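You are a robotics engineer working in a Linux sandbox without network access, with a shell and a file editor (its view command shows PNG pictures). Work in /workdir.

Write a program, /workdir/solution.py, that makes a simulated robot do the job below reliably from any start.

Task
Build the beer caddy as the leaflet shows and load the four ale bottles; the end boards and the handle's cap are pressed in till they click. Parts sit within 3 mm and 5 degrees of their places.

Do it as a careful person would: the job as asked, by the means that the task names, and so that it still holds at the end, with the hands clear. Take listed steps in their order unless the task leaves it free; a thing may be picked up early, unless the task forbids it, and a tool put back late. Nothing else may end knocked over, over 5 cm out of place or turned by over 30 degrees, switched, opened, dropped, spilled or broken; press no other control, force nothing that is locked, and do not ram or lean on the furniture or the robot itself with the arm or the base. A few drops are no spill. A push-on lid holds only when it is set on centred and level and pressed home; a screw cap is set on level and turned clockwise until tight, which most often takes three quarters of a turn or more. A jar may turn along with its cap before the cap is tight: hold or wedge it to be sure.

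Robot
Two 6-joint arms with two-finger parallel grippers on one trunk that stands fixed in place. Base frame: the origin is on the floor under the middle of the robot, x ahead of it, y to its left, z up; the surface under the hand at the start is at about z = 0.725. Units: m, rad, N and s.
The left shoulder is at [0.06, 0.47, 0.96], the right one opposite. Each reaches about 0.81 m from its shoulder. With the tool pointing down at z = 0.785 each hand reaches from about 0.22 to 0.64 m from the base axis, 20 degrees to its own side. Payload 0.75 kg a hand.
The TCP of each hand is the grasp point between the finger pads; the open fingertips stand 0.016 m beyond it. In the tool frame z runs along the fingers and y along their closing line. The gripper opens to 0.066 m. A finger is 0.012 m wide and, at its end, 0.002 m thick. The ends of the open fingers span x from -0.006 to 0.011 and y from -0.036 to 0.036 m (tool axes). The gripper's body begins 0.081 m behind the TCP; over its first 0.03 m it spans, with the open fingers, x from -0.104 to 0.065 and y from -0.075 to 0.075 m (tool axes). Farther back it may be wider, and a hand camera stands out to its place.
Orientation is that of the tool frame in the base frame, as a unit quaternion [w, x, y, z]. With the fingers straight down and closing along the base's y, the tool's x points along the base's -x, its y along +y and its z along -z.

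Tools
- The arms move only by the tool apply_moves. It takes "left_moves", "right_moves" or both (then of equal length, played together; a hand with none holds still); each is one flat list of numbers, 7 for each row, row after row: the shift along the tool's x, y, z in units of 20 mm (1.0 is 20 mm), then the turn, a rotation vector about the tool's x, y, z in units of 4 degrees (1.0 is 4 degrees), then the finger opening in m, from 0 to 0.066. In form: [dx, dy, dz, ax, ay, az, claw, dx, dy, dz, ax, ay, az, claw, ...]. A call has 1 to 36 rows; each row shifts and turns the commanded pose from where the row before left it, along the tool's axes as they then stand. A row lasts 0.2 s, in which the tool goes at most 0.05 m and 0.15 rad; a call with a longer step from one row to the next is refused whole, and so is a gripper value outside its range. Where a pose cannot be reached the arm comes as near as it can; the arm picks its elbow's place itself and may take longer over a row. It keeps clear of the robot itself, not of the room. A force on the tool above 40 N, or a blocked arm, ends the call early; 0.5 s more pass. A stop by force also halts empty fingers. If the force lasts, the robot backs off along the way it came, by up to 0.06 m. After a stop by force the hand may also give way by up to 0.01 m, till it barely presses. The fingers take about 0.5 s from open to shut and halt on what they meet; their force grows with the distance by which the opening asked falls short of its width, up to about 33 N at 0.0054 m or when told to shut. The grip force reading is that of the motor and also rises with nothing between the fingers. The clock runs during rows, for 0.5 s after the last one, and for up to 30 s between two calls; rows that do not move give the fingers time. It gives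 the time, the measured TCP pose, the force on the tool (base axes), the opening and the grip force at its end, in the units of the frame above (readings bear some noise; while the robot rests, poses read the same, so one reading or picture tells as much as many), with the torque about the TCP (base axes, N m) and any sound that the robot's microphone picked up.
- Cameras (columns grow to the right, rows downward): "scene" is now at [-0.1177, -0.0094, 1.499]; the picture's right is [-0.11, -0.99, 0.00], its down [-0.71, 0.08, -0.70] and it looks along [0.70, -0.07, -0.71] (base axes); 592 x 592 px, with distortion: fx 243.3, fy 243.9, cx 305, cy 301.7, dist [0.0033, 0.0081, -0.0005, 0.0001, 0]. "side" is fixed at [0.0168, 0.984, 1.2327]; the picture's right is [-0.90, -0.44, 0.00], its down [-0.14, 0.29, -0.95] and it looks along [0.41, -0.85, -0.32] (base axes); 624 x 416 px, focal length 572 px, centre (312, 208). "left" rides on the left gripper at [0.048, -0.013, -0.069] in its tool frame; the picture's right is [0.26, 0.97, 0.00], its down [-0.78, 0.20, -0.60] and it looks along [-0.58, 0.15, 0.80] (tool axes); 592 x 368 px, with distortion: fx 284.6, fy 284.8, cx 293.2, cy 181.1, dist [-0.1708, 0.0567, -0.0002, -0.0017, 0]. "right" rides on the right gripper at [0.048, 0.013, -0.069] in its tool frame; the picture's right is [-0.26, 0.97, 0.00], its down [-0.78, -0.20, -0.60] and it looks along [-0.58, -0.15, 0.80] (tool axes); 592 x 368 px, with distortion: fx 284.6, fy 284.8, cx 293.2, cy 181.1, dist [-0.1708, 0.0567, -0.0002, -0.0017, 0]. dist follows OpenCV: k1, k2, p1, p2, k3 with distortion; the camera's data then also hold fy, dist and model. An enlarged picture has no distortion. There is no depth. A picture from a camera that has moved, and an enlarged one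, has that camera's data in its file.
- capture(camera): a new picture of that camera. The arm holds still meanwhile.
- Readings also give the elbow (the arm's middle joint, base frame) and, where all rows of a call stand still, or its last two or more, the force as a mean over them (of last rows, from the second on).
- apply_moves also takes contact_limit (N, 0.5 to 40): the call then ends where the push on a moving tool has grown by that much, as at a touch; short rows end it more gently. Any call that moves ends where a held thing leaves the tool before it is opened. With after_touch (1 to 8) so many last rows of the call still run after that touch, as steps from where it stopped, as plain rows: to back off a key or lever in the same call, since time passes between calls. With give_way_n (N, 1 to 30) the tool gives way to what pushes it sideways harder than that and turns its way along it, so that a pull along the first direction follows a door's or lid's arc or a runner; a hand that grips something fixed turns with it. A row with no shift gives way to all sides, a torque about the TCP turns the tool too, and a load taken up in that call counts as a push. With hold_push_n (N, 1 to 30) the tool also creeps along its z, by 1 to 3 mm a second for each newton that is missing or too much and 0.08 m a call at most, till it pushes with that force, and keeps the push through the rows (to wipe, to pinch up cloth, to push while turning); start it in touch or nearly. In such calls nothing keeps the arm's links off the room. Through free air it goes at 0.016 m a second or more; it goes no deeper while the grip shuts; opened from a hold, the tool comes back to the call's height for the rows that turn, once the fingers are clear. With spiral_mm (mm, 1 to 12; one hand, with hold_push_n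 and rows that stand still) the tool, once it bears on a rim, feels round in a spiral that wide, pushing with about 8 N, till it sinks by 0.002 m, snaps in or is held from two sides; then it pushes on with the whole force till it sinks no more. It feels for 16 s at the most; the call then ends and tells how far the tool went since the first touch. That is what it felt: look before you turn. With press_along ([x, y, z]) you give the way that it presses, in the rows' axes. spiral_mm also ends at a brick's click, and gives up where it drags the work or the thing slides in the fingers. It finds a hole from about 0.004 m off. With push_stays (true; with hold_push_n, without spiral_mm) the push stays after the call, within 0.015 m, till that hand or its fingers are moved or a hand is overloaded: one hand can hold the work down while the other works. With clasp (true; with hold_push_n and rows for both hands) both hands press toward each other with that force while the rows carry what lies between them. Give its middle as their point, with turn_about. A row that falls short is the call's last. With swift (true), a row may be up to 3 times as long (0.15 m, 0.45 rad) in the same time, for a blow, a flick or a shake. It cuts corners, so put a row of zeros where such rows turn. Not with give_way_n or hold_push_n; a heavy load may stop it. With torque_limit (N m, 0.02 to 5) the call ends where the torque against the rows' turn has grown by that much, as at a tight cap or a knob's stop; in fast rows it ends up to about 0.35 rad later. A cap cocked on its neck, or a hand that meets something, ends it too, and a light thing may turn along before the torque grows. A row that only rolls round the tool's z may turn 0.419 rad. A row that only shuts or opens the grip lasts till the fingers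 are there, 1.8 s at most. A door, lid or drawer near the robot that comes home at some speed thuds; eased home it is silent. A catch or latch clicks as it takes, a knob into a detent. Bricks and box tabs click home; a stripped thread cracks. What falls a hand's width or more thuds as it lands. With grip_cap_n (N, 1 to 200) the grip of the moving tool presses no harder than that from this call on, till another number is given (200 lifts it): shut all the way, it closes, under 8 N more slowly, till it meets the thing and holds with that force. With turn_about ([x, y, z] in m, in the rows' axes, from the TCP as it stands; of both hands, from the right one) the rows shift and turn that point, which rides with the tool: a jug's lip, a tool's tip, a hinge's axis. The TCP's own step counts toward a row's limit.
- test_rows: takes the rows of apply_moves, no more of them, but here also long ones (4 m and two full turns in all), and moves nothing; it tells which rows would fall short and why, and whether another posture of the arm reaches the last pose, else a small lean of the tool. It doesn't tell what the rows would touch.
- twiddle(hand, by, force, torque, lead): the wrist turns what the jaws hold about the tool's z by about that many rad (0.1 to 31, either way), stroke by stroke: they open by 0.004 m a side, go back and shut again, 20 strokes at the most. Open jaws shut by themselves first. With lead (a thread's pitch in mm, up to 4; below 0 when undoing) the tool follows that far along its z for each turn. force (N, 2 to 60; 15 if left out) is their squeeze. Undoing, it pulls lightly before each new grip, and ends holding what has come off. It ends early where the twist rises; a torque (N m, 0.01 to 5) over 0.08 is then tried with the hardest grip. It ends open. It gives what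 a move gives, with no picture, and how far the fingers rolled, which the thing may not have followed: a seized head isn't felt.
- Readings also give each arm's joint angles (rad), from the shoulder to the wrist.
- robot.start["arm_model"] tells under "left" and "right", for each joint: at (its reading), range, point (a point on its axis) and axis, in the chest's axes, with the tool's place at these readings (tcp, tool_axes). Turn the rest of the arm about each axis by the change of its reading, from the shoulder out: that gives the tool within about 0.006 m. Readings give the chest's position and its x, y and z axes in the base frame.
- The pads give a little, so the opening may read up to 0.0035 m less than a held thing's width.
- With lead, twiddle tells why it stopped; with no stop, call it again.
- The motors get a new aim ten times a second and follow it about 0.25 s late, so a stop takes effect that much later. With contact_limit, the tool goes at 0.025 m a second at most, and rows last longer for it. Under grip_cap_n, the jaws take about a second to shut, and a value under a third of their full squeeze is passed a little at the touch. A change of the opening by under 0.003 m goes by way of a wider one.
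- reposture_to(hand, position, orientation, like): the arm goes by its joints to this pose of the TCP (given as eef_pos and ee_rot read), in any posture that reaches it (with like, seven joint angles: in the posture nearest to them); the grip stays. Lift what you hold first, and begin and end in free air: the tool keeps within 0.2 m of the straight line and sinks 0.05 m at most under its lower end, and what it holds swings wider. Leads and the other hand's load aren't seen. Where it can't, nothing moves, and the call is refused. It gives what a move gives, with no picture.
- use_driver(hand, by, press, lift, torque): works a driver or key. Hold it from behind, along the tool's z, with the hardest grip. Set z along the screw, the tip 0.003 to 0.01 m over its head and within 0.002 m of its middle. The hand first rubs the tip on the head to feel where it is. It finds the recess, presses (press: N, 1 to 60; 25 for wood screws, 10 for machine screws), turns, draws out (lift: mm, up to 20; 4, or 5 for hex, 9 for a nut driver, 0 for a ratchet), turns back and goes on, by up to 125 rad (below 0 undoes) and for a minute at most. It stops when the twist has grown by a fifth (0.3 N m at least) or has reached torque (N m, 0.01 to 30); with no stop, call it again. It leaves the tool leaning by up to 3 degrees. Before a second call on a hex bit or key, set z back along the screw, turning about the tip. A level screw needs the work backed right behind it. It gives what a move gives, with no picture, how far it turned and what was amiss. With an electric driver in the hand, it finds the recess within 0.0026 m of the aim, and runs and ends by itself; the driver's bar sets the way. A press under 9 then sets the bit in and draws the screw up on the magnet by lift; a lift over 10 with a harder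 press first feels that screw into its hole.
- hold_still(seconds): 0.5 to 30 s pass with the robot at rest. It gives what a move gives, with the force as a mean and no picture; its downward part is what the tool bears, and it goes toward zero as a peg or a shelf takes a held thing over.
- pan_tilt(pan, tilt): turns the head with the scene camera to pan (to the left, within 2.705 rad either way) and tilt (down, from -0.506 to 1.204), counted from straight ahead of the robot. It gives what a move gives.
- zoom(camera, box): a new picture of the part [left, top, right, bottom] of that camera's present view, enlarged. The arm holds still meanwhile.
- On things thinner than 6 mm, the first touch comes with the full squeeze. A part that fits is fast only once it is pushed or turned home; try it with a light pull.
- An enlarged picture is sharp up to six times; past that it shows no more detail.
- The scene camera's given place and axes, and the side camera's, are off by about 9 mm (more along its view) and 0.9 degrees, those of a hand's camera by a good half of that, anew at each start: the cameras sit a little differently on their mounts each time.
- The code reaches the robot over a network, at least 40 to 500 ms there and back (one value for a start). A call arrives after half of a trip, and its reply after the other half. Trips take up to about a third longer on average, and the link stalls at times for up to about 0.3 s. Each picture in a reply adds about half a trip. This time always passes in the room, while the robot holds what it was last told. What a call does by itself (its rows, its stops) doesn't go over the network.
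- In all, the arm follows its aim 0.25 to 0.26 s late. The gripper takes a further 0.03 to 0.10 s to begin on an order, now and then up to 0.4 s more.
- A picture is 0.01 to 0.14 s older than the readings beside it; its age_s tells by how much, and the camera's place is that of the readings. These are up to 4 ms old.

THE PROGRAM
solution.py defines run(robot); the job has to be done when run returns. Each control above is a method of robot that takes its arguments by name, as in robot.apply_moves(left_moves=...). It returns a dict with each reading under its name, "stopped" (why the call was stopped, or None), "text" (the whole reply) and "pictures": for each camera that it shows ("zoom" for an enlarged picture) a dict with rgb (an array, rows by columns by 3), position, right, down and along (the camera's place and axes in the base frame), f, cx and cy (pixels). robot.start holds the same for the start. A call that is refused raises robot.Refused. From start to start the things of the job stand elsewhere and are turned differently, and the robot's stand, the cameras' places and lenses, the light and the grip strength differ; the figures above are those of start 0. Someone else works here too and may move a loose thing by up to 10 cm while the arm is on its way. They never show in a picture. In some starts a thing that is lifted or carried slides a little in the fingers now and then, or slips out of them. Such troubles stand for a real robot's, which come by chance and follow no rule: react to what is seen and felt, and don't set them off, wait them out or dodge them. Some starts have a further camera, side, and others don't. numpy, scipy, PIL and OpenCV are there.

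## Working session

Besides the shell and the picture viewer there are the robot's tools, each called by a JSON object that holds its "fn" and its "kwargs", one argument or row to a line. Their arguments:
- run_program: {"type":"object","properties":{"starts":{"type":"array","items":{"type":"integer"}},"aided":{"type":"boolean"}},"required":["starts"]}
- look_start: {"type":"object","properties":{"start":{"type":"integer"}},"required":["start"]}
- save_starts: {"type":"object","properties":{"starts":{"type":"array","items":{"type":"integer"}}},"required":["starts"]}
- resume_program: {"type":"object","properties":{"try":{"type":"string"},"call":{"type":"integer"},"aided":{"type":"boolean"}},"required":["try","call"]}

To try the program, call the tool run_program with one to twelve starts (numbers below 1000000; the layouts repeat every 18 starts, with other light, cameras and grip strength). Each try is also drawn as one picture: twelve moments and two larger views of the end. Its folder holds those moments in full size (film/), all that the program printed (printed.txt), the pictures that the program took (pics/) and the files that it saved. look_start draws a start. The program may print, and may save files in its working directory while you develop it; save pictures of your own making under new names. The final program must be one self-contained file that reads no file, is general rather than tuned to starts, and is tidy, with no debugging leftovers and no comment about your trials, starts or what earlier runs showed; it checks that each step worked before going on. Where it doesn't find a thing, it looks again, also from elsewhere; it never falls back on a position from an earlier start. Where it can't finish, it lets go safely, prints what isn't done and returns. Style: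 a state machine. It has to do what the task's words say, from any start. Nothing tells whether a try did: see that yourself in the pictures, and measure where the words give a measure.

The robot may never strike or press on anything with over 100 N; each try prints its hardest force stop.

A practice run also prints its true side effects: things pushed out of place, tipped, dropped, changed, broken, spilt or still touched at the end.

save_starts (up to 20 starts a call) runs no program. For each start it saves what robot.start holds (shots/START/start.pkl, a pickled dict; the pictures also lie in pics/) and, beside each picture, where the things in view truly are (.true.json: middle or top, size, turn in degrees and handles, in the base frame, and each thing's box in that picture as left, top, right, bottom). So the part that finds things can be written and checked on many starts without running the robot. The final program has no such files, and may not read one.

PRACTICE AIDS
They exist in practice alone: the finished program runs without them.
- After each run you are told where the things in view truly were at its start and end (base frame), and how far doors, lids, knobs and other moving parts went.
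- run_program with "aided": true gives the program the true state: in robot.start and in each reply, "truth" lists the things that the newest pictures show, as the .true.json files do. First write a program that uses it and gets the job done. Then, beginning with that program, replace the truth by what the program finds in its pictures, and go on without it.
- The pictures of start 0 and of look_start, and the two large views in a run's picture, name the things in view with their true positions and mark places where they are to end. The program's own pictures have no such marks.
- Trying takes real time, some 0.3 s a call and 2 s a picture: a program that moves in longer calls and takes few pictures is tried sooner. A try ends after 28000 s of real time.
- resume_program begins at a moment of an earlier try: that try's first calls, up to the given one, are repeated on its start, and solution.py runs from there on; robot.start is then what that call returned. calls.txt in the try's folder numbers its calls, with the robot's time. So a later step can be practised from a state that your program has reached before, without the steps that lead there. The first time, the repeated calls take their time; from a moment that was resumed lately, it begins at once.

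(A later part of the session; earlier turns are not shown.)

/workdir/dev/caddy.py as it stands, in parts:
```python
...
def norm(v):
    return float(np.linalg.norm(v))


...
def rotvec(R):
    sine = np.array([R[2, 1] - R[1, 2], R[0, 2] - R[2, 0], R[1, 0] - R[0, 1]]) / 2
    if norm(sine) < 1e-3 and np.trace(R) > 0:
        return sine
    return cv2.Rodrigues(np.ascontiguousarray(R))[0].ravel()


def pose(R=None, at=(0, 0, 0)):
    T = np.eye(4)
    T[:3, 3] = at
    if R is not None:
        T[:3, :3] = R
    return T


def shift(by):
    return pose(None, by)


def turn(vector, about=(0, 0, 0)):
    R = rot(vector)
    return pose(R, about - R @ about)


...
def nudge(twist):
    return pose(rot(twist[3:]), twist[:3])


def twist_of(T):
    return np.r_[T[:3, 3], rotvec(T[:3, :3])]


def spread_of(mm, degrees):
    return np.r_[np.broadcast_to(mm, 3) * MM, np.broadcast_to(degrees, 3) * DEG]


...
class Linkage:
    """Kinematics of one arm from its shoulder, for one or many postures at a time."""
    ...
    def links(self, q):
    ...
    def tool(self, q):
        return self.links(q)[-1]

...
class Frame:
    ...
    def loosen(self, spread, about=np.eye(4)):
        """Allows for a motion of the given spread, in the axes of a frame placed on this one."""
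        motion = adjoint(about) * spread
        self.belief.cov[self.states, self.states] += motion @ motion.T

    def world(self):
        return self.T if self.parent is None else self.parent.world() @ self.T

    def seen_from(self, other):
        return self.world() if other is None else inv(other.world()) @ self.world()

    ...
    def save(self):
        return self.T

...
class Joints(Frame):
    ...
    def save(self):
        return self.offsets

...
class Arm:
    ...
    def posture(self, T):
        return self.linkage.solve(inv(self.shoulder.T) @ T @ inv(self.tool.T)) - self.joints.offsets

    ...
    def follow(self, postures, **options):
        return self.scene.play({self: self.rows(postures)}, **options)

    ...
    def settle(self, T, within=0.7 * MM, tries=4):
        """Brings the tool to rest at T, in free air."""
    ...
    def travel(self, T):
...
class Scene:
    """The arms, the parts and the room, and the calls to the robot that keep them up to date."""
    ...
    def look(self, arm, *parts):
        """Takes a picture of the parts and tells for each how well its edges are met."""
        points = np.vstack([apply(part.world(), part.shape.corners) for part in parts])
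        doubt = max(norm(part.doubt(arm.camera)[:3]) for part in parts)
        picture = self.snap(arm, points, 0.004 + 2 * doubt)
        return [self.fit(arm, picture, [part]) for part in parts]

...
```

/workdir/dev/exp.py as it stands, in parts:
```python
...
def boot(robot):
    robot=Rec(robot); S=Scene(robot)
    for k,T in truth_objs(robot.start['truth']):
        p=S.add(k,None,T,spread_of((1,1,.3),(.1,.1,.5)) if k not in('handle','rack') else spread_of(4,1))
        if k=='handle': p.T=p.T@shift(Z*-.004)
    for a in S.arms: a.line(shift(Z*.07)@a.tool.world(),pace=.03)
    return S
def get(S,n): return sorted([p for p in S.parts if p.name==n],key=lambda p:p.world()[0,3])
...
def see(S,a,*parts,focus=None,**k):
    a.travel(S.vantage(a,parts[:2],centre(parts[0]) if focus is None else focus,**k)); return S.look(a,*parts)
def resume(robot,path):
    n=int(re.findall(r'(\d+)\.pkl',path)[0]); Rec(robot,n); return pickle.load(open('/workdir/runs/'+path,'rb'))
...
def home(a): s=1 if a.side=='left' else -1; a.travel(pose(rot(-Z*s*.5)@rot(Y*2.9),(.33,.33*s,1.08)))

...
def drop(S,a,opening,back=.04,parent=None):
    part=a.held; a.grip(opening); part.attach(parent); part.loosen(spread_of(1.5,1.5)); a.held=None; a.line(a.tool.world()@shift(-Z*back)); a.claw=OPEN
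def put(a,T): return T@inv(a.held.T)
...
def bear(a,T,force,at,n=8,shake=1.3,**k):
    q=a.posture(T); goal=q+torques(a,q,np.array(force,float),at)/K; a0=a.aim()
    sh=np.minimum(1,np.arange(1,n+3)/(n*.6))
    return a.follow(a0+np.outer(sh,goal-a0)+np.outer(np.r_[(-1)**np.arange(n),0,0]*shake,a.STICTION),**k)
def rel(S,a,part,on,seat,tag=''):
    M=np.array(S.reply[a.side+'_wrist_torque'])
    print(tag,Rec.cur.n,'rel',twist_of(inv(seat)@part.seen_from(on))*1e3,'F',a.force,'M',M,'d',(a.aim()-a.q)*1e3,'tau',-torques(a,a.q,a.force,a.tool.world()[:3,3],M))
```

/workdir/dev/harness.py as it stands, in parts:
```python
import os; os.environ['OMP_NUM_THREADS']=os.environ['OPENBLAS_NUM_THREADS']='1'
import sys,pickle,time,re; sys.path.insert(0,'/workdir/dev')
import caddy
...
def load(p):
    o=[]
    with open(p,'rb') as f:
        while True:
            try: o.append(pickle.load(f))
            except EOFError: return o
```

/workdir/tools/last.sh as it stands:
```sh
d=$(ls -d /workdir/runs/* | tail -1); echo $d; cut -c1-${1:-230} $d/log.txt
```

```bash
cd /workdir && sh tools/last.sh 400 | head -70
```

```text
/workdir/runs/022_start0
   fit 78 base n 157 share 1.0 z 1.0 moved [-0.1 -0.3  0.1  0.   0.2  2.7] doubt [1.  1.  0.1 1.  0.8 5.3]
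   fit 78 board n 188 share 0.85 z 3.0 moved [-1.2 -0.5  0.8 -2.  13.5  4.4] doubt [1.6 1.6 0.5 8.8 8.8 8.8]
seen 78 rel [ 0.8  0.4  1.6  3.4  6.2 -0.9] F [ 0.6 -0.5  1.1] M [0.2 0.  0. ] d [-0.2  8.7 -4.4  4.2  7.3 -0.4] tau [ 0.1  0.5  0.4  0.2 -0.   0.1]
   !! call 79 t 196.3 None {'heard': 'snap'}
press 6 79 rel [ 2.4  0.1  0.8 10.1 -9.3  2.6] F [0.6 0.5 2. ] M [-0.  -0.3  0. ] d [ 4.4 19.8 -1.7 16.4  9.3 -1. ] tau [ 0.4  1.2  0.7  0.5 -0.1 -0. ]
press 10 80 rel [  3.5   0.2   0.7  13.8 -13.7  12. ] F [ 1.8 -0.4  7.9] M [ 0.2 -0.   0.1] d [ 5.2 27.4  6.2 27.   4.3 -4.3] tau [ 0.7  4.   2.7  1.1 -0.2  0.1]
press 14 81 rel [  5.1   0.6   0.5  16.7 -22.3  15.2] F [ 4.9 -2.8 10. ] M [ 0.2  0.  -0.1] d [ 8.  35.4 15.1 31.8  3.5  3.2] tau [1.  5.2 4.4 1.7 0.4 0.2]
   fit 82 base n 162 share 0.96 z 1.5 moved [-0.2  0.8  0.1  0.   0.1  5.1] doubt [1.  1.  0.1 0.9 0.7 5.3]
   fit 82 board n 188 share 0.89 z 2.7 moved [-3.8 -1.2  0.4 -6.  21.9 -3.6] doubt [1.6 1.6 0.6 9.1 8.8 9. ]
seen 82 rel [ 0.6  0.2  0.8 10.5 -0.3  6.6] F [ 4.9 -2.8 10. ] M [ 0.2  0.  -0.1] d [ 8.  35.4 15.1 31.8  3.5  3.2] tau [1.  5.2 4.4 1.7 0.4 0.2]
press 18 83 rel [  5.5   1.4   0.6  20.  -27.1  13.6] F [ 5.1 -2.2 14.6] M [ 0.2 -0.1 -0.2] d [11.4 43.9 21.6 40.9  8.3  9.9] tau [1.2 7.7 5.8 2.4 0.4 0.3]
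press 24 84 rel [  6.9   3.    0.3  30.1 -33.8  18. ] F [ 5.9 -4.4 20.6] M [ 0.4 -0.2 -0.2] d [14.4 58.3 27.4 58.1 14.1  7.4] tau [ 0.8 10.9  8.5  3.2  0.8  0.4]
   fit 85 base n 158 share 0.99 z 1.2 moved [-0.1  0.5  0.1 -0.1  0.1  3.7] doubt [1.  1.  0.1 0.9 0.7 5.3]
   fit 85 board n 189 share 0.9 z 4.5 moved [ -6.   -3.2   0.6 -16.6  33.1  -7.2] doubt [1.6 1.6 0.6 9.1 8.8 9. ]
seen 85 rel [ 0.6  0.2  0.6 13.2 -0.7  7.3] F [ 5.9 -4.4 20.6] M [ 0.4 -0.2 -0.2] d [14.4 58.3 27.4 58.1 14.1  7.4] tau [ 0.8 10.9  8.5  3.2  0.8  0.4]
relax 86 rel [ 0.6 -3.3  1.4 -0.4  1.3 -0.2] F [ 0.2  1.4 -2.5] M [0.2 0.2 0. ] d [  1.1  11.7 -15.9   4.    3.5  -3.6] tau [ 0.6 -1.6 -1.4 -0.3 -0.5  0.1]
   fit 87 base n 188 share 0.94 z 1.5 moved [-1.1  0.7  0.1  0.2  0.1  1.9] doubt [1.  1.  0.1 0.9 0.7 5.3]
   fit 87 board n 189 share 0.89 z 2.7 moved [ 0.9  2.8 -0.6 13.7 -2.7 12.4] doubt [1.6 1.6 0.5 9.1 8.8 9. ]
seen 87 rel [ 0.3  0.2  0.7 13.6 -1.3 10.2] F [ 0.2  1.4 -2.5] M [0.2 0.2 0. ] d [  1.1  11.7 -15.9   4.    3.5  -3.6] tau [ 0.6 -1.6 -1.4 -0.3 -0.5  0.1]
   fit 90 base n 187 share 0.95 z 0.6 moved [ 0.  -0.   0.   0.1  0.1  0.2] doubt [0.1 0.1 0.1 0.9 0.7 1. ]
   fit 90 board n 190 share 0.88 z 0.9 moved [ 1.   0.3 -0.9 -5.4 -4.6 -3.4] doubt [ 1.5  1.5  1.5 26.3 26.2 26.3]
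seen 90 rel [ 0.4  0.1  0.6  7.2 -3.8  9.3] F [ 1.3 -2.9 -0.2] M [-0. -0.  0.] d [ 4.8 -0.9 -1.4  8.6  7.6 -9. ] tau [-0.4 -0.   0.8  0.1  0.6 -0. ]
   fit 93 board n 259 share 0.96 z 2.4 moved [ 0.6 -0.7 -0.8 -7.9  1.5 -1.6] doubt [1.1 1.1 0.9 4.4 3.3 3.3]
   fit 93 base n 353 share 0.98 z 2.2 moved [ 0.3  0.4 -0.3  0.3  0.4  0.6] doubt [0.5 0.2 0.3 2.1 2.2 1.8]
seen 93 rel [ 0.4 -0.   0.7  2.1 -2.1  6.6] F [-0.9  3.5 -0. ] M [-0. -0.  0.] d [ 2.7 17.  -7.  16.7  2.6 -9.7] tau [ 0.3 -0.1 -0.8 -0.1 -0.7 -0. ]
   fit 95 board n 305 share 0.93 z 1.1 moved [-0.3 -0.1  0.2  0.5  1.2  0.2] doubt [0.5 0.5 0.5 1.3 1.5 1.3]
   fit 95 base n 384 share 1.0 z 1.4 moved [-0.2  0.  -0.1 -0.   0.9 -0.3] doubt [0.2 0.1 0.2 1.  1.1 1. ]
seen 95 rel [ 0.3  0.   0.7  2.1 -1.5  7. ] F [ 0.  -0.5 -1.2] M [-0. -0.  0.] d [-6.2 -5.7 -9.3 12.3  4.1 -7.8] tau [-0.1 -0.5 -0.2 -0.1  0.2 -0. ]
saved state at call 95 t 225.4 cpu 2
```

```bash
cd /workdir && cat > solution.py <<'E'
import sys; sys.path.insert(0,'/workdir/dev')
from exp import *
def run(robot):
    S=resume(robot,'021_start0/state_77.pkl'); L,R=S.arms; b=L.held; base=get(S,'base')[0]
    np.set_printoptions(precision=1); VERBOSE[0]=False
    seat=min([pose(rot(Z*np.pi*k),(0,.082*s,.0083)) for k in(0,1) for s in(1,-1)],key=lambda T:norm(twist_of(inv(T)@b.seen_from(base))))
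    def go(y,z,lean,yaw,F,tag,**k):
        W=base.world()@seat; T=W@shift((0,y*MM,z*MM))@turn(-X*lean*DEG+Z*yaw*DEG); bear(L,put(L,T),W[:3,:3]@F,T[:3,3],**k); rel(S,L,b,base,seat,tag)
    def chk():
        b.loosen(spread_of(.5,.5),inv(b.T)); base.loosen(spread_of((1,1,0),(0,0,.3))); print(S.look(R,base,b)); rel(S,L,b,base,seat,'seen')
    chk(); go(0,5,0,0,[0,0,0],'up'); go(0,5,1.6,-.3,[0,0,0],'lean'); chk()
    for f in (0,2,4,6,8,10,13,16):
        go(0,1,1.6,-.3,[0,0,-f],'press %d'%f,shake=.8)
        if 'heard' in S.reply: break
    chk()
    drop(S,L,.04,parent=base); S.look(R,base,b); rel(S,L,b,base,seat,'seen'); home(R)
    for i in range(2): see(S,L,b,base); rel(S,L,b,base,seat,'seen')
    save(S)
E
```

```text
(no output)
```

{"fn": "resume_program", "kwargs": {
  "try": "021_start0",
  "call": 77
}}

```text
start 0: the program ran to its end; ended at 229 s after 18 calls; force stops 0; side effects: none; picture: runs/023_start0/film.png
truly, at the start (base frame, m): caddy base middle [0.505, -0.047, 0.736], turned -89.0 degrees; caddy slat middle [0.455, 0.195, 0.753], turned -89.0 degrees; caddy slat middle [0.5, 0.195, 0.753], turned -89.0 degrees; caddy handle middle [0.401, 0.188, 0.751], turned 1.0 degrees; ale bottle middle [0.435, -0.204, 0.828], turned -90.0 degrees; ale bottle middle [0.455, -0.314, 0.828], turned -164.0 degrees; ale bottle middle [0.539, -0.2, 0.828], turned -94.0 degrees; ale bottle middle [0.582, -0.294, 0.828], turned -174.0 degrees; caddy end board middle [0.547, 0.196, 0.837], turned 1.0 degrees; caddy end board middle [0.597, 0.196, 0.837], turned 1.0 degrees; handle end cap middle [0.367, -0.261, 0.734], turned 41.0 degrees; mill hopper middle [0.44, -0.425, 0.752], turned -90.0 degrees; mill spindle middle [0.565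, -0.43, 0.791], turned -90.0 degrees; spindle rest middle [0.565, -0.43, 0.733], turned -90.0 degrees; parts rack middle [0.495, 0.195, 0.745], turned -89.0 degrees; mill drawer middle [0.428, -0.52, 0.746], turned -90.0 degrees
truly, at the end (base frame, m): caddy base middle [0.412, -0.028, 0.736], turned -90.0 degrees; caddy slat middle [0.455, 0.195, 0.753], turned -89.0 degrees; caddy slat middle [0.5, 0.195, 0.753], turned -89.0 degrees; caddy handle middle [0.401, 0.188, 0.751], turned 1.0 degrees; ale bottle middle [0.435, -0.204, 0.828], turned -90.0 degrees; ale bottle middle [0.455, -0.314, 0.828], turned -164.0 degrees; ale bottle middle [0.539, -0.2, 0.828], turned -94.0 degrees; ale bottle middle [0.582, -0.294, 0.828], turned -174.0 degrees; caddy end board middle [0.411, 0.054, 0.838], turned 91.0 degrees; caddy end board middle [0.597, 0.196, 0.837], turned 1.0 degrees; handle end cap middle [0.367, -0.261, 0.734], turned 41.0 degrees; parts rack middle [0.495, 0.195, 0.745], turned -89.0 degrees; mill hopper middle [0.44, -0.425, 0.752], turned -90.0 degrees; whole butter stick middle [0.39, 0.4, 0.747], turned -90.0 degrees; mill spindle middle [0.565, -0.43, 0.791], turned -90.0 degrees; mill drawer middle [0.428, -0.52, 0.746], turned -90.0 degrees
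```

```bash
cd /workdir && sh tools/last.sh 400 | head -70
```

```text
/workdir/runs/023_start0
[np.float64(0.9940828402366862), np.float64(0.8546654811735108)]
seen 78 rel [ 0.8  0.5  1.7  4.   6.  -0.6] F [ 0.6 -0.5  1.1] M [0.2 0.  0. ] d [-0.2  8.7 -4.4  4.2  7.3 -0.4] tau [ 0.1  0.5  0.4  0.2 -0.   0.1]
up 79 rel [ 2.  -1.   2.  -0.8 -2.9 -5. ] F [ 0.2 -0.1 -2.1] M [-0. -0.  0.] d [ -0.6   1.1 -11.9   3.    9.4  -4.7] tau [ 0.1 -1.1 -0.6 -0.2  0.  -0. ]
lean 80 rel [  1.2  -1.6   8.1 -22.3  -0.7  -3.2] F [-1.6  1.7 -1.9] M [-0.   0.1 -0. ] d [  1.1  14.5 -13.7  -1.1   2.9  -3.3] tau [-0.1 -1.1 -1.3 -0.5 -0.3 -0. ]
[np.float64(0.9612990490634898), np.float64(0.8447295656265641)]
seen 81 rel [ -0.1  -0.3   8.2 -17.5   7.9  -3.6] F [-1.6  1.7 -1.9] M [-0.   0.1 -0. ] d [  1.1  14.5 -13.7  -1.1   2.9  -3.3] tau [-0.1 -1.1 -1.3 -0.5 -0.3 -0. ]
press 0 82 rel [  0.3   0.7   6.3 -20.1   3.   -9.1] F [ 0.6  0.8 -1.4] M [0. 0. 0.] d [-0.2 15.4 -8.5  0.1  3.7  1.5] tau [ 0.6 -0.8 -0.6 -0.1 -0.2 -0. ]
press 2 83 rel [  1.    1.    4.7 -12.2  -3.4   0.4] F [ 0.3  0.2 -1.3] M [-0.  -0.1 -0. ] d [ 3.5 18.9 -7.6  2.4  6.6 -5. ] tau [ 0.2 -0.6 -0.4 -0.  -0.  -0. ]
press 4 84 rel [  2.6   0.9   1.9 -14.2  -7.8   1. ] F [0.7 0.9 2.8] M [-0.1 -0.1 -0. ] d [ 2.9 18.1 -4.8  8.6  7.  -5.2] tau [ 0.6  1.5  0.9  0.5 -0.2 -0. ]
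press 6 85 rel [  3.1   1.1   1.7 -13.5  -9.7   2.9] F [0.9 0.6 4.1] M [ 0.1 -0.2  0.1] d [ 3.  21.3 -0.7 14.9  5.5 -4.4] tau [ 0.7  2.1  1.3  0.7 -0.2 -0. ]
   !! call 86 t 212.9 None {'heard': 'snap'}
press 8 86 rel [  3.4  -1.    0.9 -12.7 -16.1  11.2] F [0.9 0.6 5.4] M [ 0.  -0.1  0.1] d [ 7.7 25.9  0.9 16.3  3.6 -2.7] tau [ 0.7  2.8  1.7  0.7 -0.2 -0.1]
[np.float64(0.9544706438694545), np.float64(0.8631187033597372)]
seen 87 rel [ 0.5 -0.2  0.7 -4.6 -1.1  3.4] F [0.9 0.6 5.4] M [ 0.  -0.1  0.1] d [ 7.7 25.9  0.9 16.3  3.6 -2.7] tau [ 0.7  2.8  1.7  0.7 -0.2 -0.1]
seen 90 rel [ 0.5 -0.1  0.6  4.  -3.8  3.3] F [ 1.5 -2.2  0. ] M [-0.1  0.  -0. ] d [ 5.  -2.9  0.6  6.3  4.4 -4.3] tau [-0.1  0.1  0.7  0.1  0.5 -0. ]
seen 93 rel [ 0.6 -0.2  0.6 -0.4 -3.   4.1] F [ 0.8 -2.4  0. ] M [-0. -0. -0.] d [ -2.1   7.8  -2.2   9.9   4.1 -14. ] tau [-0.3  0.   0.8  0.1  0.5  0. ]
seen 95 rel [ 0.6 -0.1  0.7 -0.1 -2.7  4.7] F [-0.5  2.4 -0.1] M [-0.1  0.   0. ] d [  7.8  26.  -16.    4.2   8.9  -8.5] tau [ 0.5 -0.  -0.7 -0.1 -0.4 -0.1]
saved state at call 95 t 228.9 cpu 2
```

```bash
cd /workdir
cat > solution.py <<'E'
import sys; sys.path.insert(0,'/workdir/dev')
from exp import *
def run(robot):
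    S=boot(robot); L,R=S.arms; np.set_printoptions(precision=1); D=[]
    db=np.array([2,13,9,3,4,6])*1e-3
    for r,tilt,yaw,z in ((.35,0,0,1.0),(.5,0,.5,1.0),(.62,.7,.6,1.02),(.68,.8,-.3,1.0),(.55,.5,-.9,1.05)):
        for a,s in ((L,1),(R,-1)):
            b=.9 if s>0 else 1.0
            b=np.arccos(min(1,.38/r))
            a.goal=pose(rot(-Z*s*(b+yaw))@rot(Y*(np.pi-tilt*.8)),(.06+r*np.cos(b),s*(.47-r*np.sin(b)),z))
        for a in S.arms:
            try: a.travel(a.goal)
            except Setback as e: print(e); continue
            a.settle(a.goal,0,3); print(a.side,'q',a.q*10,'lead',a.lead*1e3); D.append(('lead',a.side,a.q.copy(),a.lead.copy()))
            if a is L:
              for ff,sh in ((1,0),(.6,1.3),(0,2.4)):
                E=[]
                for d in (-Z*.03,0*Z,X*.02,X*.02+Y*.02,0*Z):
                    q=a.posture(shift(d)@a.goal); path=a.leg(a.q,q,.005,True); v=np.tanh((q-a.q)/.004); path=np.vstack([path,[q]*4])
                    f=np.ones(len(path)); f[-1]=0; w=(-1.)**np.arange(len(path))[::-1]; w[-2:]=0
                    a.follow(path+np.outer(f,ff*db*v)+np.outer(w,sh*a.STICTION)); E.append(np.r_[(a.tool.world()[:3,3]-a.goal[:3,3]-d)*1e3,(a.q-q)*v*1e3])
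                print('  ',ff,sh,'err',np.linalg.norm(np.array(E)[:,:3],axis=1),'overshoot',np.mean(E,0)[3:],'std',np.std(E,0)[3:])
            home(a)
    pickle.dump(D,open('id.pkl','wb'))
E
```

```text
(no output)
```

{"fn": "run_program", "kwargs": {
  "starts": [0,25],
  "aided": true
}}

```text
start 0: the program ran to its end; ended at 455 s after 122 calls; force stops 0; side effects: none; picture: runs/024_start0/film.png
truly, at the start (base frame, m): caddy base middle [0.505, -0.047, 0.736], turned -89.0 degrees; caddy slat middle [0.455, 0.195, 0.753], turned -89.0 degrees; caddy slat middle [0.5, 0.195, 0.753], turned -89.0 degrees; caddy handle middle [0.401, 0.188, 0.751], turned 1.0 degrees; ale bottle middle [0.435, -0.204, 0.828], turned -90.0 degrees; ale bottle middle [0.455, -0.314, 0.828], turned -164.0 degrees; ale bottle middle [0.539, -0.2, 0.828], turned -94.0 degrees; ale bottle middle [0.582, -0.294, 0.828], turned -174.0 degrees; caddy end board middle [0.547, 0.196, 0.837], turned 1.0 degrees; caddy end board middle [0.597, 0.196, 0.837], turned 1.0 degrees; handle end cap middle [0.367, -0.261, 0.734], turned 41.0 degrees; mill hopper middle [0.44, -0.425, 0.752], turned -90.0 degrees; mill spindle middle [0.565, -0.43, 0.791], turned -90.0 degrees; spindle rest middle [0.565, -0.43, 0.733], turned -90.0 degrees; parts rack middle [0.495, 0.195, 0.745], turned -89.0 degrees; mill drawer middle [0.428, -0.52, 0.746], turned -90.0 degrees
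truly, at the end (base frame, m): caddy base middle [0.505, -0.047, 0.736], turned -89.0 degrees; caddy slat middle [0.455, 0.195, 0.753], turned -89.0 degrees; caddy slat middle [0.5, 0.195, 0.753], turned -89.0 degrees; caddy handle middle [0.401, 0.188, 0.751], turned 1.0 degrees; ale bottle middle [0.435, -0.204, 0.828], turned -90.0 degrees; ale bottle middle [0.455, -0.314, 0.828], turned -164.0 degrees; ale bottle middle [0.539, -0.2, 0.828], turned -94.0 degrees; ale bottle middle [0.582, -0.294, 0.828], turned -174.0 degrees; caddy end board middle [0.547, 0.196, 0.837], turned 1.0 degrees; caddy end board middle [0.597, 0.196, 0.837], turned 1.0 degrees; handle end cap middle [0.367, -0.261, 0.734], turned 41.0 degrees; whole butter stick middle [0.39, 0.4, 0.747], turned -90.0 degrees; mill hopper middle [0.44, -0.425, 0.752], turned -90.0 degrees; butter board middle [0.39, 0.445, 0.728], turned -90.0 degrees; half butter stick middle [0.39, 0.522, 0.747], turned -90.0 degrees; microwave dish middle [0.49, 0.445, 0.748], turned -90.0 degrees

start 25: the program ran to its end; ended at 465 s after 127 calls; force stops 0; side effects: none; picture: runs/024_start25/film.png
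truly, at the start (base frame, m): caddy base middle [0.513, -0.034, 0.736], turned -91.0 degrees; caddy slat middle [0.458, 0.198, 0.753], turned -89.0 degrees; caddy slat middle [0.503, 0.198, 0.753], turned -89.0 degrees; caddy handle middle [0.403, 0.191, 0.751], turned 1.0 degrees; ale bottle middle [0.391, -0.219, 0.828], turned 72.0 degrees; ale bottle middle [0.479, -0.319, 0.828], turned -75.0 degrees; ale bottle middle [0.549, -0.206, 0.828], turned 41.0 degrees; ale bottle middle [0.599, -0.333, 0.828], turned -80.0 degrees; caddy end board middle [0.55, 0.199, 0.837], turned 1.0 degrees; caddy end board middle [0.6, 0.2, 0.837], turned 1.0 degrees; handle end cap middle [0.472, -0.182, 0.734], turned 79.0 degrees; parts rack middle [0.498, 0.198, 0.745], turned -89.0 degrees; whole butter stick middle [0.39, 0.4, 0.747], turned -90.0 degrees; salt mill base middle [0.55, -0.645, 0.766], turned -90.0 degrees; mill drawer middle [0.428, -0.52, 0.746], turned -90.0 degrees; butter board middle [0.39, 0.445, 0.728], turned -90.0 degrees
truly, at the end (base frame, m): caddy base middle [0.513, -0.034, 0.736], turned -91.0 degrees; caddy slat middle [0.458, 0.198, 0.753], turned -89.0 degrees; caddy slat middle [0.503, 0.198, 0.753], turned -89.0 degrees; caddy handle middle [0.403, 0.191, 0.751], turned 1.0 degrees; ale bottle middle [0.391, -0.219, 0.828], turned 72.0 degrees; ale bottle middle [0.479, -0.319, 0.828], turned -75.0 degrees; ale bottle middle [0.549, -0.206, 0.828], turned 41.0 degrees; ale bottle middle [0.599, -0.333, 0.828], turned -80.0 degrees; caddy end board middle [0.55, 0.199, 0.837], turned 1.0 degrees; caddy end board middle [0.6, 0.2, 0.837], turned 1.0 degrees; handle end cap middle [0.472, -0.182, 0.734], turned 79.0 degrees; whole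 butter stick middle [0.39, 0.4, 0.747], turned -90.0 degrees; mill hopper middle [0.44, -0.425, 0.752], turned -90.0 degrees; butter board middle [0.39, 0.445, 0.728], turned -90.0 degrees; half butter stick middle [0.39, 0.522, 0.747], turned -90.0 degrees; microwave dish middle [0.49, 0.445, 0.748], turned -90.0 degrees
```

```bash
cd /workdir && cat runs/024*/log.txt
```

```text
left q [ 0.  -0.1 17.9 -0.  13.7 -0. ] lead [  7.1  -4.6  -9.3 -20.4   7.7  11.4]
   1 0 err [3.1 1.1 1.3 1.  2.8] overshoot [-1.9  1.2  0.7  0.4 -0.   0.7] std [2.7 1.7 3.4 0.5 5.3 1.4]
   0.6 1.3 err [4.  4.  1.8 2.6 3. ] overshoot [-1.6  6.1  5.3 -0.2 -1.5  1.5] std [1.  2.7 4.2 0.4 6.3 2.2]
   0 2.4 err [0.9 1.2 0.8 0.9 1.8] overshoot [ 0.3  0.1  0.5  0.  -2.3 -0. ] std [0.9 3.4 3.4 0.1 3.5 2.1]
right q [-0.  -0.1 17.8  0.  13.7  0. ] lead [ 1.4  0.4 -4.9 -8.2  2.5  3.1]
left q [ 7.1  5.1 10.3 -0.  16.  -5. ] lead [-0.6 -3.  -5.3 -2.3  2.1  0.9]
   1 0 err [2.5 1.7 2.5 2.1 2.5] overshoot [-1.9 -1.3  0.  -0.3 -0.5  0.6] std [1.9 3.8 9.7 0.3 7.1 1.9]
   0.6 1.3 err [2.6 1.6 2.6 1.6 2.5] overshoot [-1.7 -0.7  3.7 -2.1  3.4  2.3] std [ 2.4  8.1 15.5  0.9  8.4  2. ]
   0 2.4 err [1.3 1.7 5.5 4.2 2.1] overshoot [-1.7 -6.2 -6.1 -3.2 -3.8 -0.7] std [ 0.5 10.7 15.4  1.   7.5  1.8]
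right q [ 7.1  5.2 10.3  0.  16.  -5. ] lead [ -1.7 -14.6   8.6   6.3 -11.6  -1.4]
left q [ 8.   6.9  7.5  3.8 12.7 -7.5] lead [ -1.1 -15.5  15.8  -2.8 -13.6  -0.1]
   1 0 err [3.9 3.6 4.5 1.6 4.4] overshoot [-1.9  0.6  8.2 -0.1  2.1  3.1] std [1.6 3.  2.2 4.4 2.5 2.6]
   0.6 1.3 err [3.4 2.9 3.6 2.  2.1] overshoot [-1.4  2.8  7.4  1.3  4.3  2.5] std [ 0.8 11.2 20.4  3.5  6.3  6.2]
   0 2.4 err [4.3 2.1 7.2 2.5 2.3] overshoot [-1.8 -0.3 -1.6 -0.7 -1.8 -0.6] std [ 1.6 10.1 12.5  1.4  2.9  7.8]
right q [ 8.   7.   7.4  3.7 12.8 -7.5] lead [ -3.1 -23.9  17.1  11.1 -14.5   0.6]
left q [10.4  9.2  4.1 -2.3 12.1  3.8] lead [ -1.7 -50.   77.2  -4.6 -45.8  11.4]
   1 0 err [5.3 5.6 6.8 5.3 3.7] overshoot [-1.9 -6.  -7.  -1.1 -5.4  9.7] std [ 1.2 36.3 67.4  3.9 36.7 11.8]
   0.6 1.3 err [ 6.1  5.3 11.7  5.9  6.7] overshoot [-1.7 -9.6  3.   2.6 -1.4  8.2] std [ 2.4 32.4 70.2  1.6 37.4 11.6]
   0 2.4 err [7.5 3.7 6.  4.8 7.1] overshoot [ -1.3  -9.3 -21.5   0.  -11.4   1.6] std [ 1.8 47.3 98.3  2.5 53.2 14.1]
the right arm has no free way
left q [ 9.3  5.5  8.4 -3.4 15.2  9.9] lead [ -1.4   7.2 -23.   -7.7  13.7   0.1]
   1 0 err [2.9 0.8 2.5 0.4 2.5] overshoot [-1.3  3.   6.8  2.3  5.4  2.1] std [1.3 4.3 7.5 4.1 7.7 5.3]
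   0.6 1.3 err [2.1 1.  3.1 4.9 3.2] overshoot [-1.7  3.9  7.1  0.1  2.8  1.4] std [ 2.4  4.3  9.7  2.9 13.2  5.1]
   0 2.4 err [1.6 2.7 3.5 2.1 2.9] overshoot [-1.9 -3.9 -5.9 -0.5 -1.2 -3.6] std [ 2.5  5.8 14.8  2.1 15.7  5.7]
right q [ 9.3  5.6  8.3 -3.4 15.4  9.9] lead [ -3.1 -15.3   5.9   6.6 -10.8   3.8]
left q [ 0.  -0.2 17.9 -0.  13.7 -0. ] lead [  6.3  -0.9 -12.7 -18.3   5.4  14.1]
   1 0 err [2.1 2.5 0.8 1.5 1.5] overshoot [-1.   2.2  0.4  0.5  2.1 -0.7] std [1.3 3.5 4.  0.7 2.2 4.7]
   0.6 1.3 err [3.  3.5 2.9 0.7 1.2] overshoot [ 0.1  5.4  1.2  0.  -0.2 -0.8] std [0.9 3.  2.6 0.  2.5 4.3]
   0 2.4 err [2.  2.3 2.1 3.3 1.8] overshoot [-0.5 -2.8 -0.6 -0.4 -0.7 -3.2] std [0.7 6.8 4.8 0.8 2.2 5.4]
right q [-0.  -0.1 17.9 -0.  13.6  0. ] lead [-4.8 -2.2 -8.1 16.3  0.2 -8.3]
left q [ 7.1  5.2 10.3  0.  16.  -5. ] lead [ 0.5 -2.3 -7.4 -5.6  8.  -1.9]
   1 0 err [2.5 2.4 1.8 2.4 1. ] overshoot [-1.2 -1.5  1.4  0.3 -1.2 -0.4] std [0.8 2.4 5.1 1.5 6.8 2.4]
   0.6 1.3 err [2.  1.7 1.9 1.5 1.9] overshoot [-1.4  0.7  2.3 -0.   0.6  0.4] std [ 1.2  6.6 10.3  0.3 11.1  1. ]
   0 2.4 err [1.  1.4 1.6 2.1 1.7] overshoot [-0.7 -4.9 -5.3 -0.  -4.3 -1. ] std [ 1.8  7.3 11.6  0.4 12.2  1.3]
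right q [ 7.1  5.2 10.2  0.  16.  -5. ] lead [ -7.4 -15.1 -18.9  20.2   3.4  -4.2]
left q [ 8.   6.9  7.7  3.8 12.6 -7.5] lead [ -1.4 -12.6  -1.5  -0.5   1.   -2. ]
   1 0 err [3.6 4.2 4.2 1.2 3.5] overshoot [-1.3 -0.2  2.7  0.1  1.2  0.8] std [ 1.7  3.4 12.6  2.3  8.1  3. ]
   0.6 1.3 err [1.6 2.8 1.2 0.4 3.7] overshoot [-1.5  1.6  3.   1.  -0.9  1.6] std [ 2.1  6.  13.1  2.5  9.   2. ]
   0 2.4 err [2.9 1.8 1.5 1.6 1.1] overshoot [-1.2  1.7  5.2 -0.6  5.7  1.6] std [ 1.2 10.  19.2  0.7 12.7  2.1]
right q [ 8.   7.   7.4  3.7 12.7 -7.5] lead [ -7.8 -22.8 -12.7  21.5   1.1   2. ]
left q [10.4  9.1  4.7 -2.4 11.7  3.9] lead [ -0.7 -21.7  16.1   3.3  -8.6   3.3]
   1 0 err [ 2.4  2.1 11.2  3.1  1.9] overshoot [ -1.5 -11.2 -24.7   0.6 -14.5   0.3] std [ 1.4 26.8 63.1  4.3 33.1  5.5]
   0.6 1.3 err [1.4 4.3 8.4 3.5 1. ] overshoot [-1.6 -1.3 -8.4  2.  -2.7  2.3] std [ 1.3 19.9 40.2  2.5 17.8  7.1]
   0 2.4 err [1.8 2.5 7.5 7.4 2. ] overshoot [ -1.9  -9.3 -18.8  -1.2 -10.5  -3.7] std [ 2.5 23.3 45.7  3.6 22.6  8.1]
right q [10.4  9.1  4.7 -2.3 11.7  3.8] lead [ -5.7  -0.9 -61.5  19.9  22.9  -5.8]
left q [ 9.3  5.6  8.4 -3.4 15.3  9.9] lead [ -1.7  -6.  -18.1  -1.1  10.8  -4.1]
   1 0 err [3.5 3.9 6.3 3.3 6.9] overshoot [-1.5 -1.6  4.1  1.   5.8 -0.3] std [ 1.1  2.6 13.1  2.   7.7  2.2]
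   0.6 1.3 err [4.3 3.4 3.6 4.3 3.5] overshoot [-0.8  4.3  8.2  0.6  4.9  2.3] std [ 1.7  7.  21.   1.8 11.6  2.3]
   0 2.4 err [4.6 4.  4.1 4.8 3.3] overshoot [-1.7  3.2  7.5  0.3  3.4 -0.3] std [ 1.   9.1 25.6  1.7 15.   2.4]
right q [ 9.3  5.7  8.3 -3.4 15.3 10. ] lead [ -8.7 -16.2 -22.3  17.7   1.5  -9.1]
```

```bash
cd /workdir/dev && cat > q4.py <<'E'
from exp import *
from scipy.optimize import least_squares
np.set_printoptions(precision=1)
sets=[]
for run,lay in (('024_start0',0),('024_start25',7)):
    st=pickle.load(open(f'/workdir/shots/{lay}/start.pkl','rb')); D=pickle.load(open(f'/workdir/runs/{run}/id.pkl','rb'))
    class Rb: start=st
    S=Scene(Rb)
    for a in S.arms: sets.append((a,[(q,l) for _,s,q,l in D if s==a.side])); print(a.side,'start rot err',rotvec(np.diag([-1.,1,-1])@a.reading[:3,:3].T)*1e3,a.reading[:3,3]*1e3,a.q*10)
def sag(a,q,c):
    F=a.linkage.links(q); P=np.array([F[2][:3,3],F[3][:3,3],F[6][:3,3]]); tau=[]
    for j,(T,ax) in enumerate(zip(F,Linkage.AXES)):
        m=c*[j<2,j<3,1]; tau.append(a.linkage.signs[j]*T[:3,ax]@np.cross(m@(P-T[:3,3]),Z))
    return np.array(tau)/[50,260,240,60,95,25]
def res(x,sh=False):
    o=[]
    for i,(a,D) in enumerate(sets):
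        p=a.reading[:3,3]; E=shift(p)@nudge(x[3+6*i:9+6*i])@shift(-p)
        for q,l in D:
            r=twist_of(inv(a.root@a.linkage.tool(q+sag(a,q,x[:3])))@E@a.root@a.linkage.tool(q+l))*1e3; o.append(r*[1,1,1,.3,.3,.3])
            if sh: print(i,r)
    return np.ravel(o)
r=least_squares(res,np.zeros(27)); res(r.x,1); print(r.x[:3]*10); print(r.x[3:].reshape(4,6)*1e3)
for a,D in sets:
    T=a.root@a.linkage.tool(a.q+sag(a,a.q,r.x[:3])); print(sag(a,a.q,r.x[:3])*1e3,(T[:3,3]-a.reading[:3,3])*1e3)
for s in range(18):
    st=pickle.load(open(f'/workdir/shots/{s}/start.pkl','rb')); print(s,*[np.array(st[a+k])*1e3 for a in('left','right') for k in('_eef_pos','_ee_rot')])
E
python3 q4.py
```

```text
left start rot err [-18. -14.   4.] [ 336.3  108.  1040.4] [ 9.2  3.6 11.5  0.  16.6  9.1]
right start rot err [ 10. -18.  -4.] [ 405.1 -284.6 1003.2] [ 4.9  1.4 15.9 -0.  14.4  4.9]
left start rot err [-20. -10.   4.] [ 267.8  110.1 1070.9] [10.5  2.1 12.6 -0.  16.9 10.4]
right start rot err [-20. -20.   4.] [ 304.7 -735.9  981.7] [-8.3  0.6 17.7 -0.  13.5 -8.2]
0 [ 0.2 -0.1 -0.3 -0.2  1.5  2.7]
0 [-0.7 -0.2  0.2  3.5 -1.3  1.6]
0 [ 0.9  0.1  0.5 -2.7 -0.3 -1.6]
0 [ 0.7 -0.1 -1.5  1.9 -5.6  0.5]
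0 [-1.1 -0.7  0.5 -7.3 -0.6 -1.3]
1 [-0.3 -0.5 -0.1  3.2  3.7 -1.8]
1 [-0.3  0.2  0.4  1.9 -2.3 -1.7]
1 [ 0.3  0.1 -0.8  1.7 -0.6  5. ]
1 [ 0.2  0.7  0.3 -1.4 -2.2  0.2]
2 [-0.5 -0.   1.1 -0.9 -1.2 -4.4]
2 [ 0.2 -0.1  1.8  1.2  6.6  2.3]
2 [ 0.1  0.3 -0.7 -1.7  0.8  2.2]
2 [ 0.7 -0.9  0.3  0.8  2.  -1.7]
2 [-1.3 -0.2 -2.7  1.5 -1.9 -2.1]
3 [ 0.1  0.6 -0.4 -3.6 -1.9 -1.5]
3 [-0.3  0.  -0.8 -0.3 -3.2  0.7]
3 [ 0.8  0.1 -1.2  1.1 -0.2  4.1]
3 [ 0.8  0.1  1.6  0.6  3.  -0.1]
3 [-0.   0.2  0.1 -1.6 -0.7 -4. ]
[62.6 59.2 21. ]
[[ -0.7  -0.5   9.2 -19.7 -14.   -3.2]
 [  1.1   0.6   6.8   4.8 -16.3   1.8]
 [ -0.7  -0.2   6.  -17.  -14.6  -0.1]
 [  0.5  -1.3   6.2 -12.3 -13.6   1.2]]
[  0.  -18.  -10.    0.    0.1  -0. ] [ 0.1 -0.1 11.2]
[  0.  -14.6  -9.9  -0.    0.1  -0. ] [1.5 0.8 8.6]
[  0.  -15.8  -9.9  -0.    0.1  -0. ] [-0.1  0.2  9.5]
[  0.  -13.1  -9.7  -0.    0.1   0. ] [ 1.5 -1.7  7.5]
0 [ 336.3  108.  1040.4] [  -7.    2. 1000.    9.] [ 405.1 -284.6 1003.2] [  -9.   -2. 1000.   -5.]
1 [ 282.1   65.8 1049.9] [  -6.    3. 1000.   10.] [ 372.  -189.4 1000.4] [  -8.   -3. 1000.   -7.]
2 [ 319.7  151.9 1017. ] [  -6.    2. 1000.    8.] [ 357.3 -216.1 1052.9] [  -7.   -2. 1000.   -6.]
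3 [ 280.1   73.9 1056.3] [  -5.    3. 1000.   10.] [ 378.5 -174.5  974. ] [  -8.   -2. 1000.   -7.]
4 [422.4 394.3 983.3] [  -9.    1. 1000.    2.] [ 282.9  -53.4 1057.1] [  -6.   -4. 1000.  -10.]
5 [ 376.5  180.  1000.7] [  -9.    1. 1000.    8.] [ 319.9 -149.8 1024.7] [  -7.   -2. 1000.   -9.]
6 [378.6 175.7 992.8] [  -8.    1. 1000.    6.] [ 332.3 -118.2  978.2] [  -7.   -3. 1000.   -9.]
7 [ 267.8  110.1 1070.9] [  -5.    2. 1000.   10.] [ 304.7 -735.9  981.7] [ -10.    2. 1000.   10.]
8 [346.2  66.7 977.1] [  -6.    2. 1000.   10.] [ 341.5 -240.9 1065.6] [  -8.   -2. 1000.   -7.]
9 [401.9 261.2 981.1] [  -9.    1. 1000.    5.] [ 348.6 -689.1 1015.8] [ -11.    1. 1000.    8.]
10 [ 335.8  111.4 1031.6] [  -7.    2. 1000.    9.] [ 327.3 -130.9 1000.6] [  -7.   -4. 1000.   -8.]
11 [ 314.7  161.9 1052.9] [  -7.    1. 1000.    8.] [ 355.2 -681.8 1045.9] [ -11.    1. 1000.    7.]
12 [ 284.4   52.9 1065.1] [  -5.    3. 1000.   10.] [ 360.6 -211.2 1041.2] [  -8.   -4. 1000.   -7.]
13 [ 279.8   76.5 1068.8] [  -5.    2. 1000.   10.] [ 423.3 -272.1 1009.7] [ -10.   -2. 1000.   -5.]
14 [ 336.1  108.2 1016.3] [  -7.    2. 1000.    9.] [ 359.3 -213.  1049.4] [  -7.   -2. 1000.   -6.]
15 [ 372.1  189.2 1024.6] [  -9.    1. 1000.    7.] [ 349.4 -686.1  962.3] [ -11.    1. 1000.    8.]
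16 [486.7 337.  970.1] [ -10.    2. 1000.    4.] [ 283.1  -51.8 1061.6] [  -6.   -4. 1000.   -9.]
17 [ 341.9   88.8 1041.2] [  -7.    3. 1000.    9.] [ 444.1 -270.8 1002. ] [ -10.   -3. 1000.   -5.]
```

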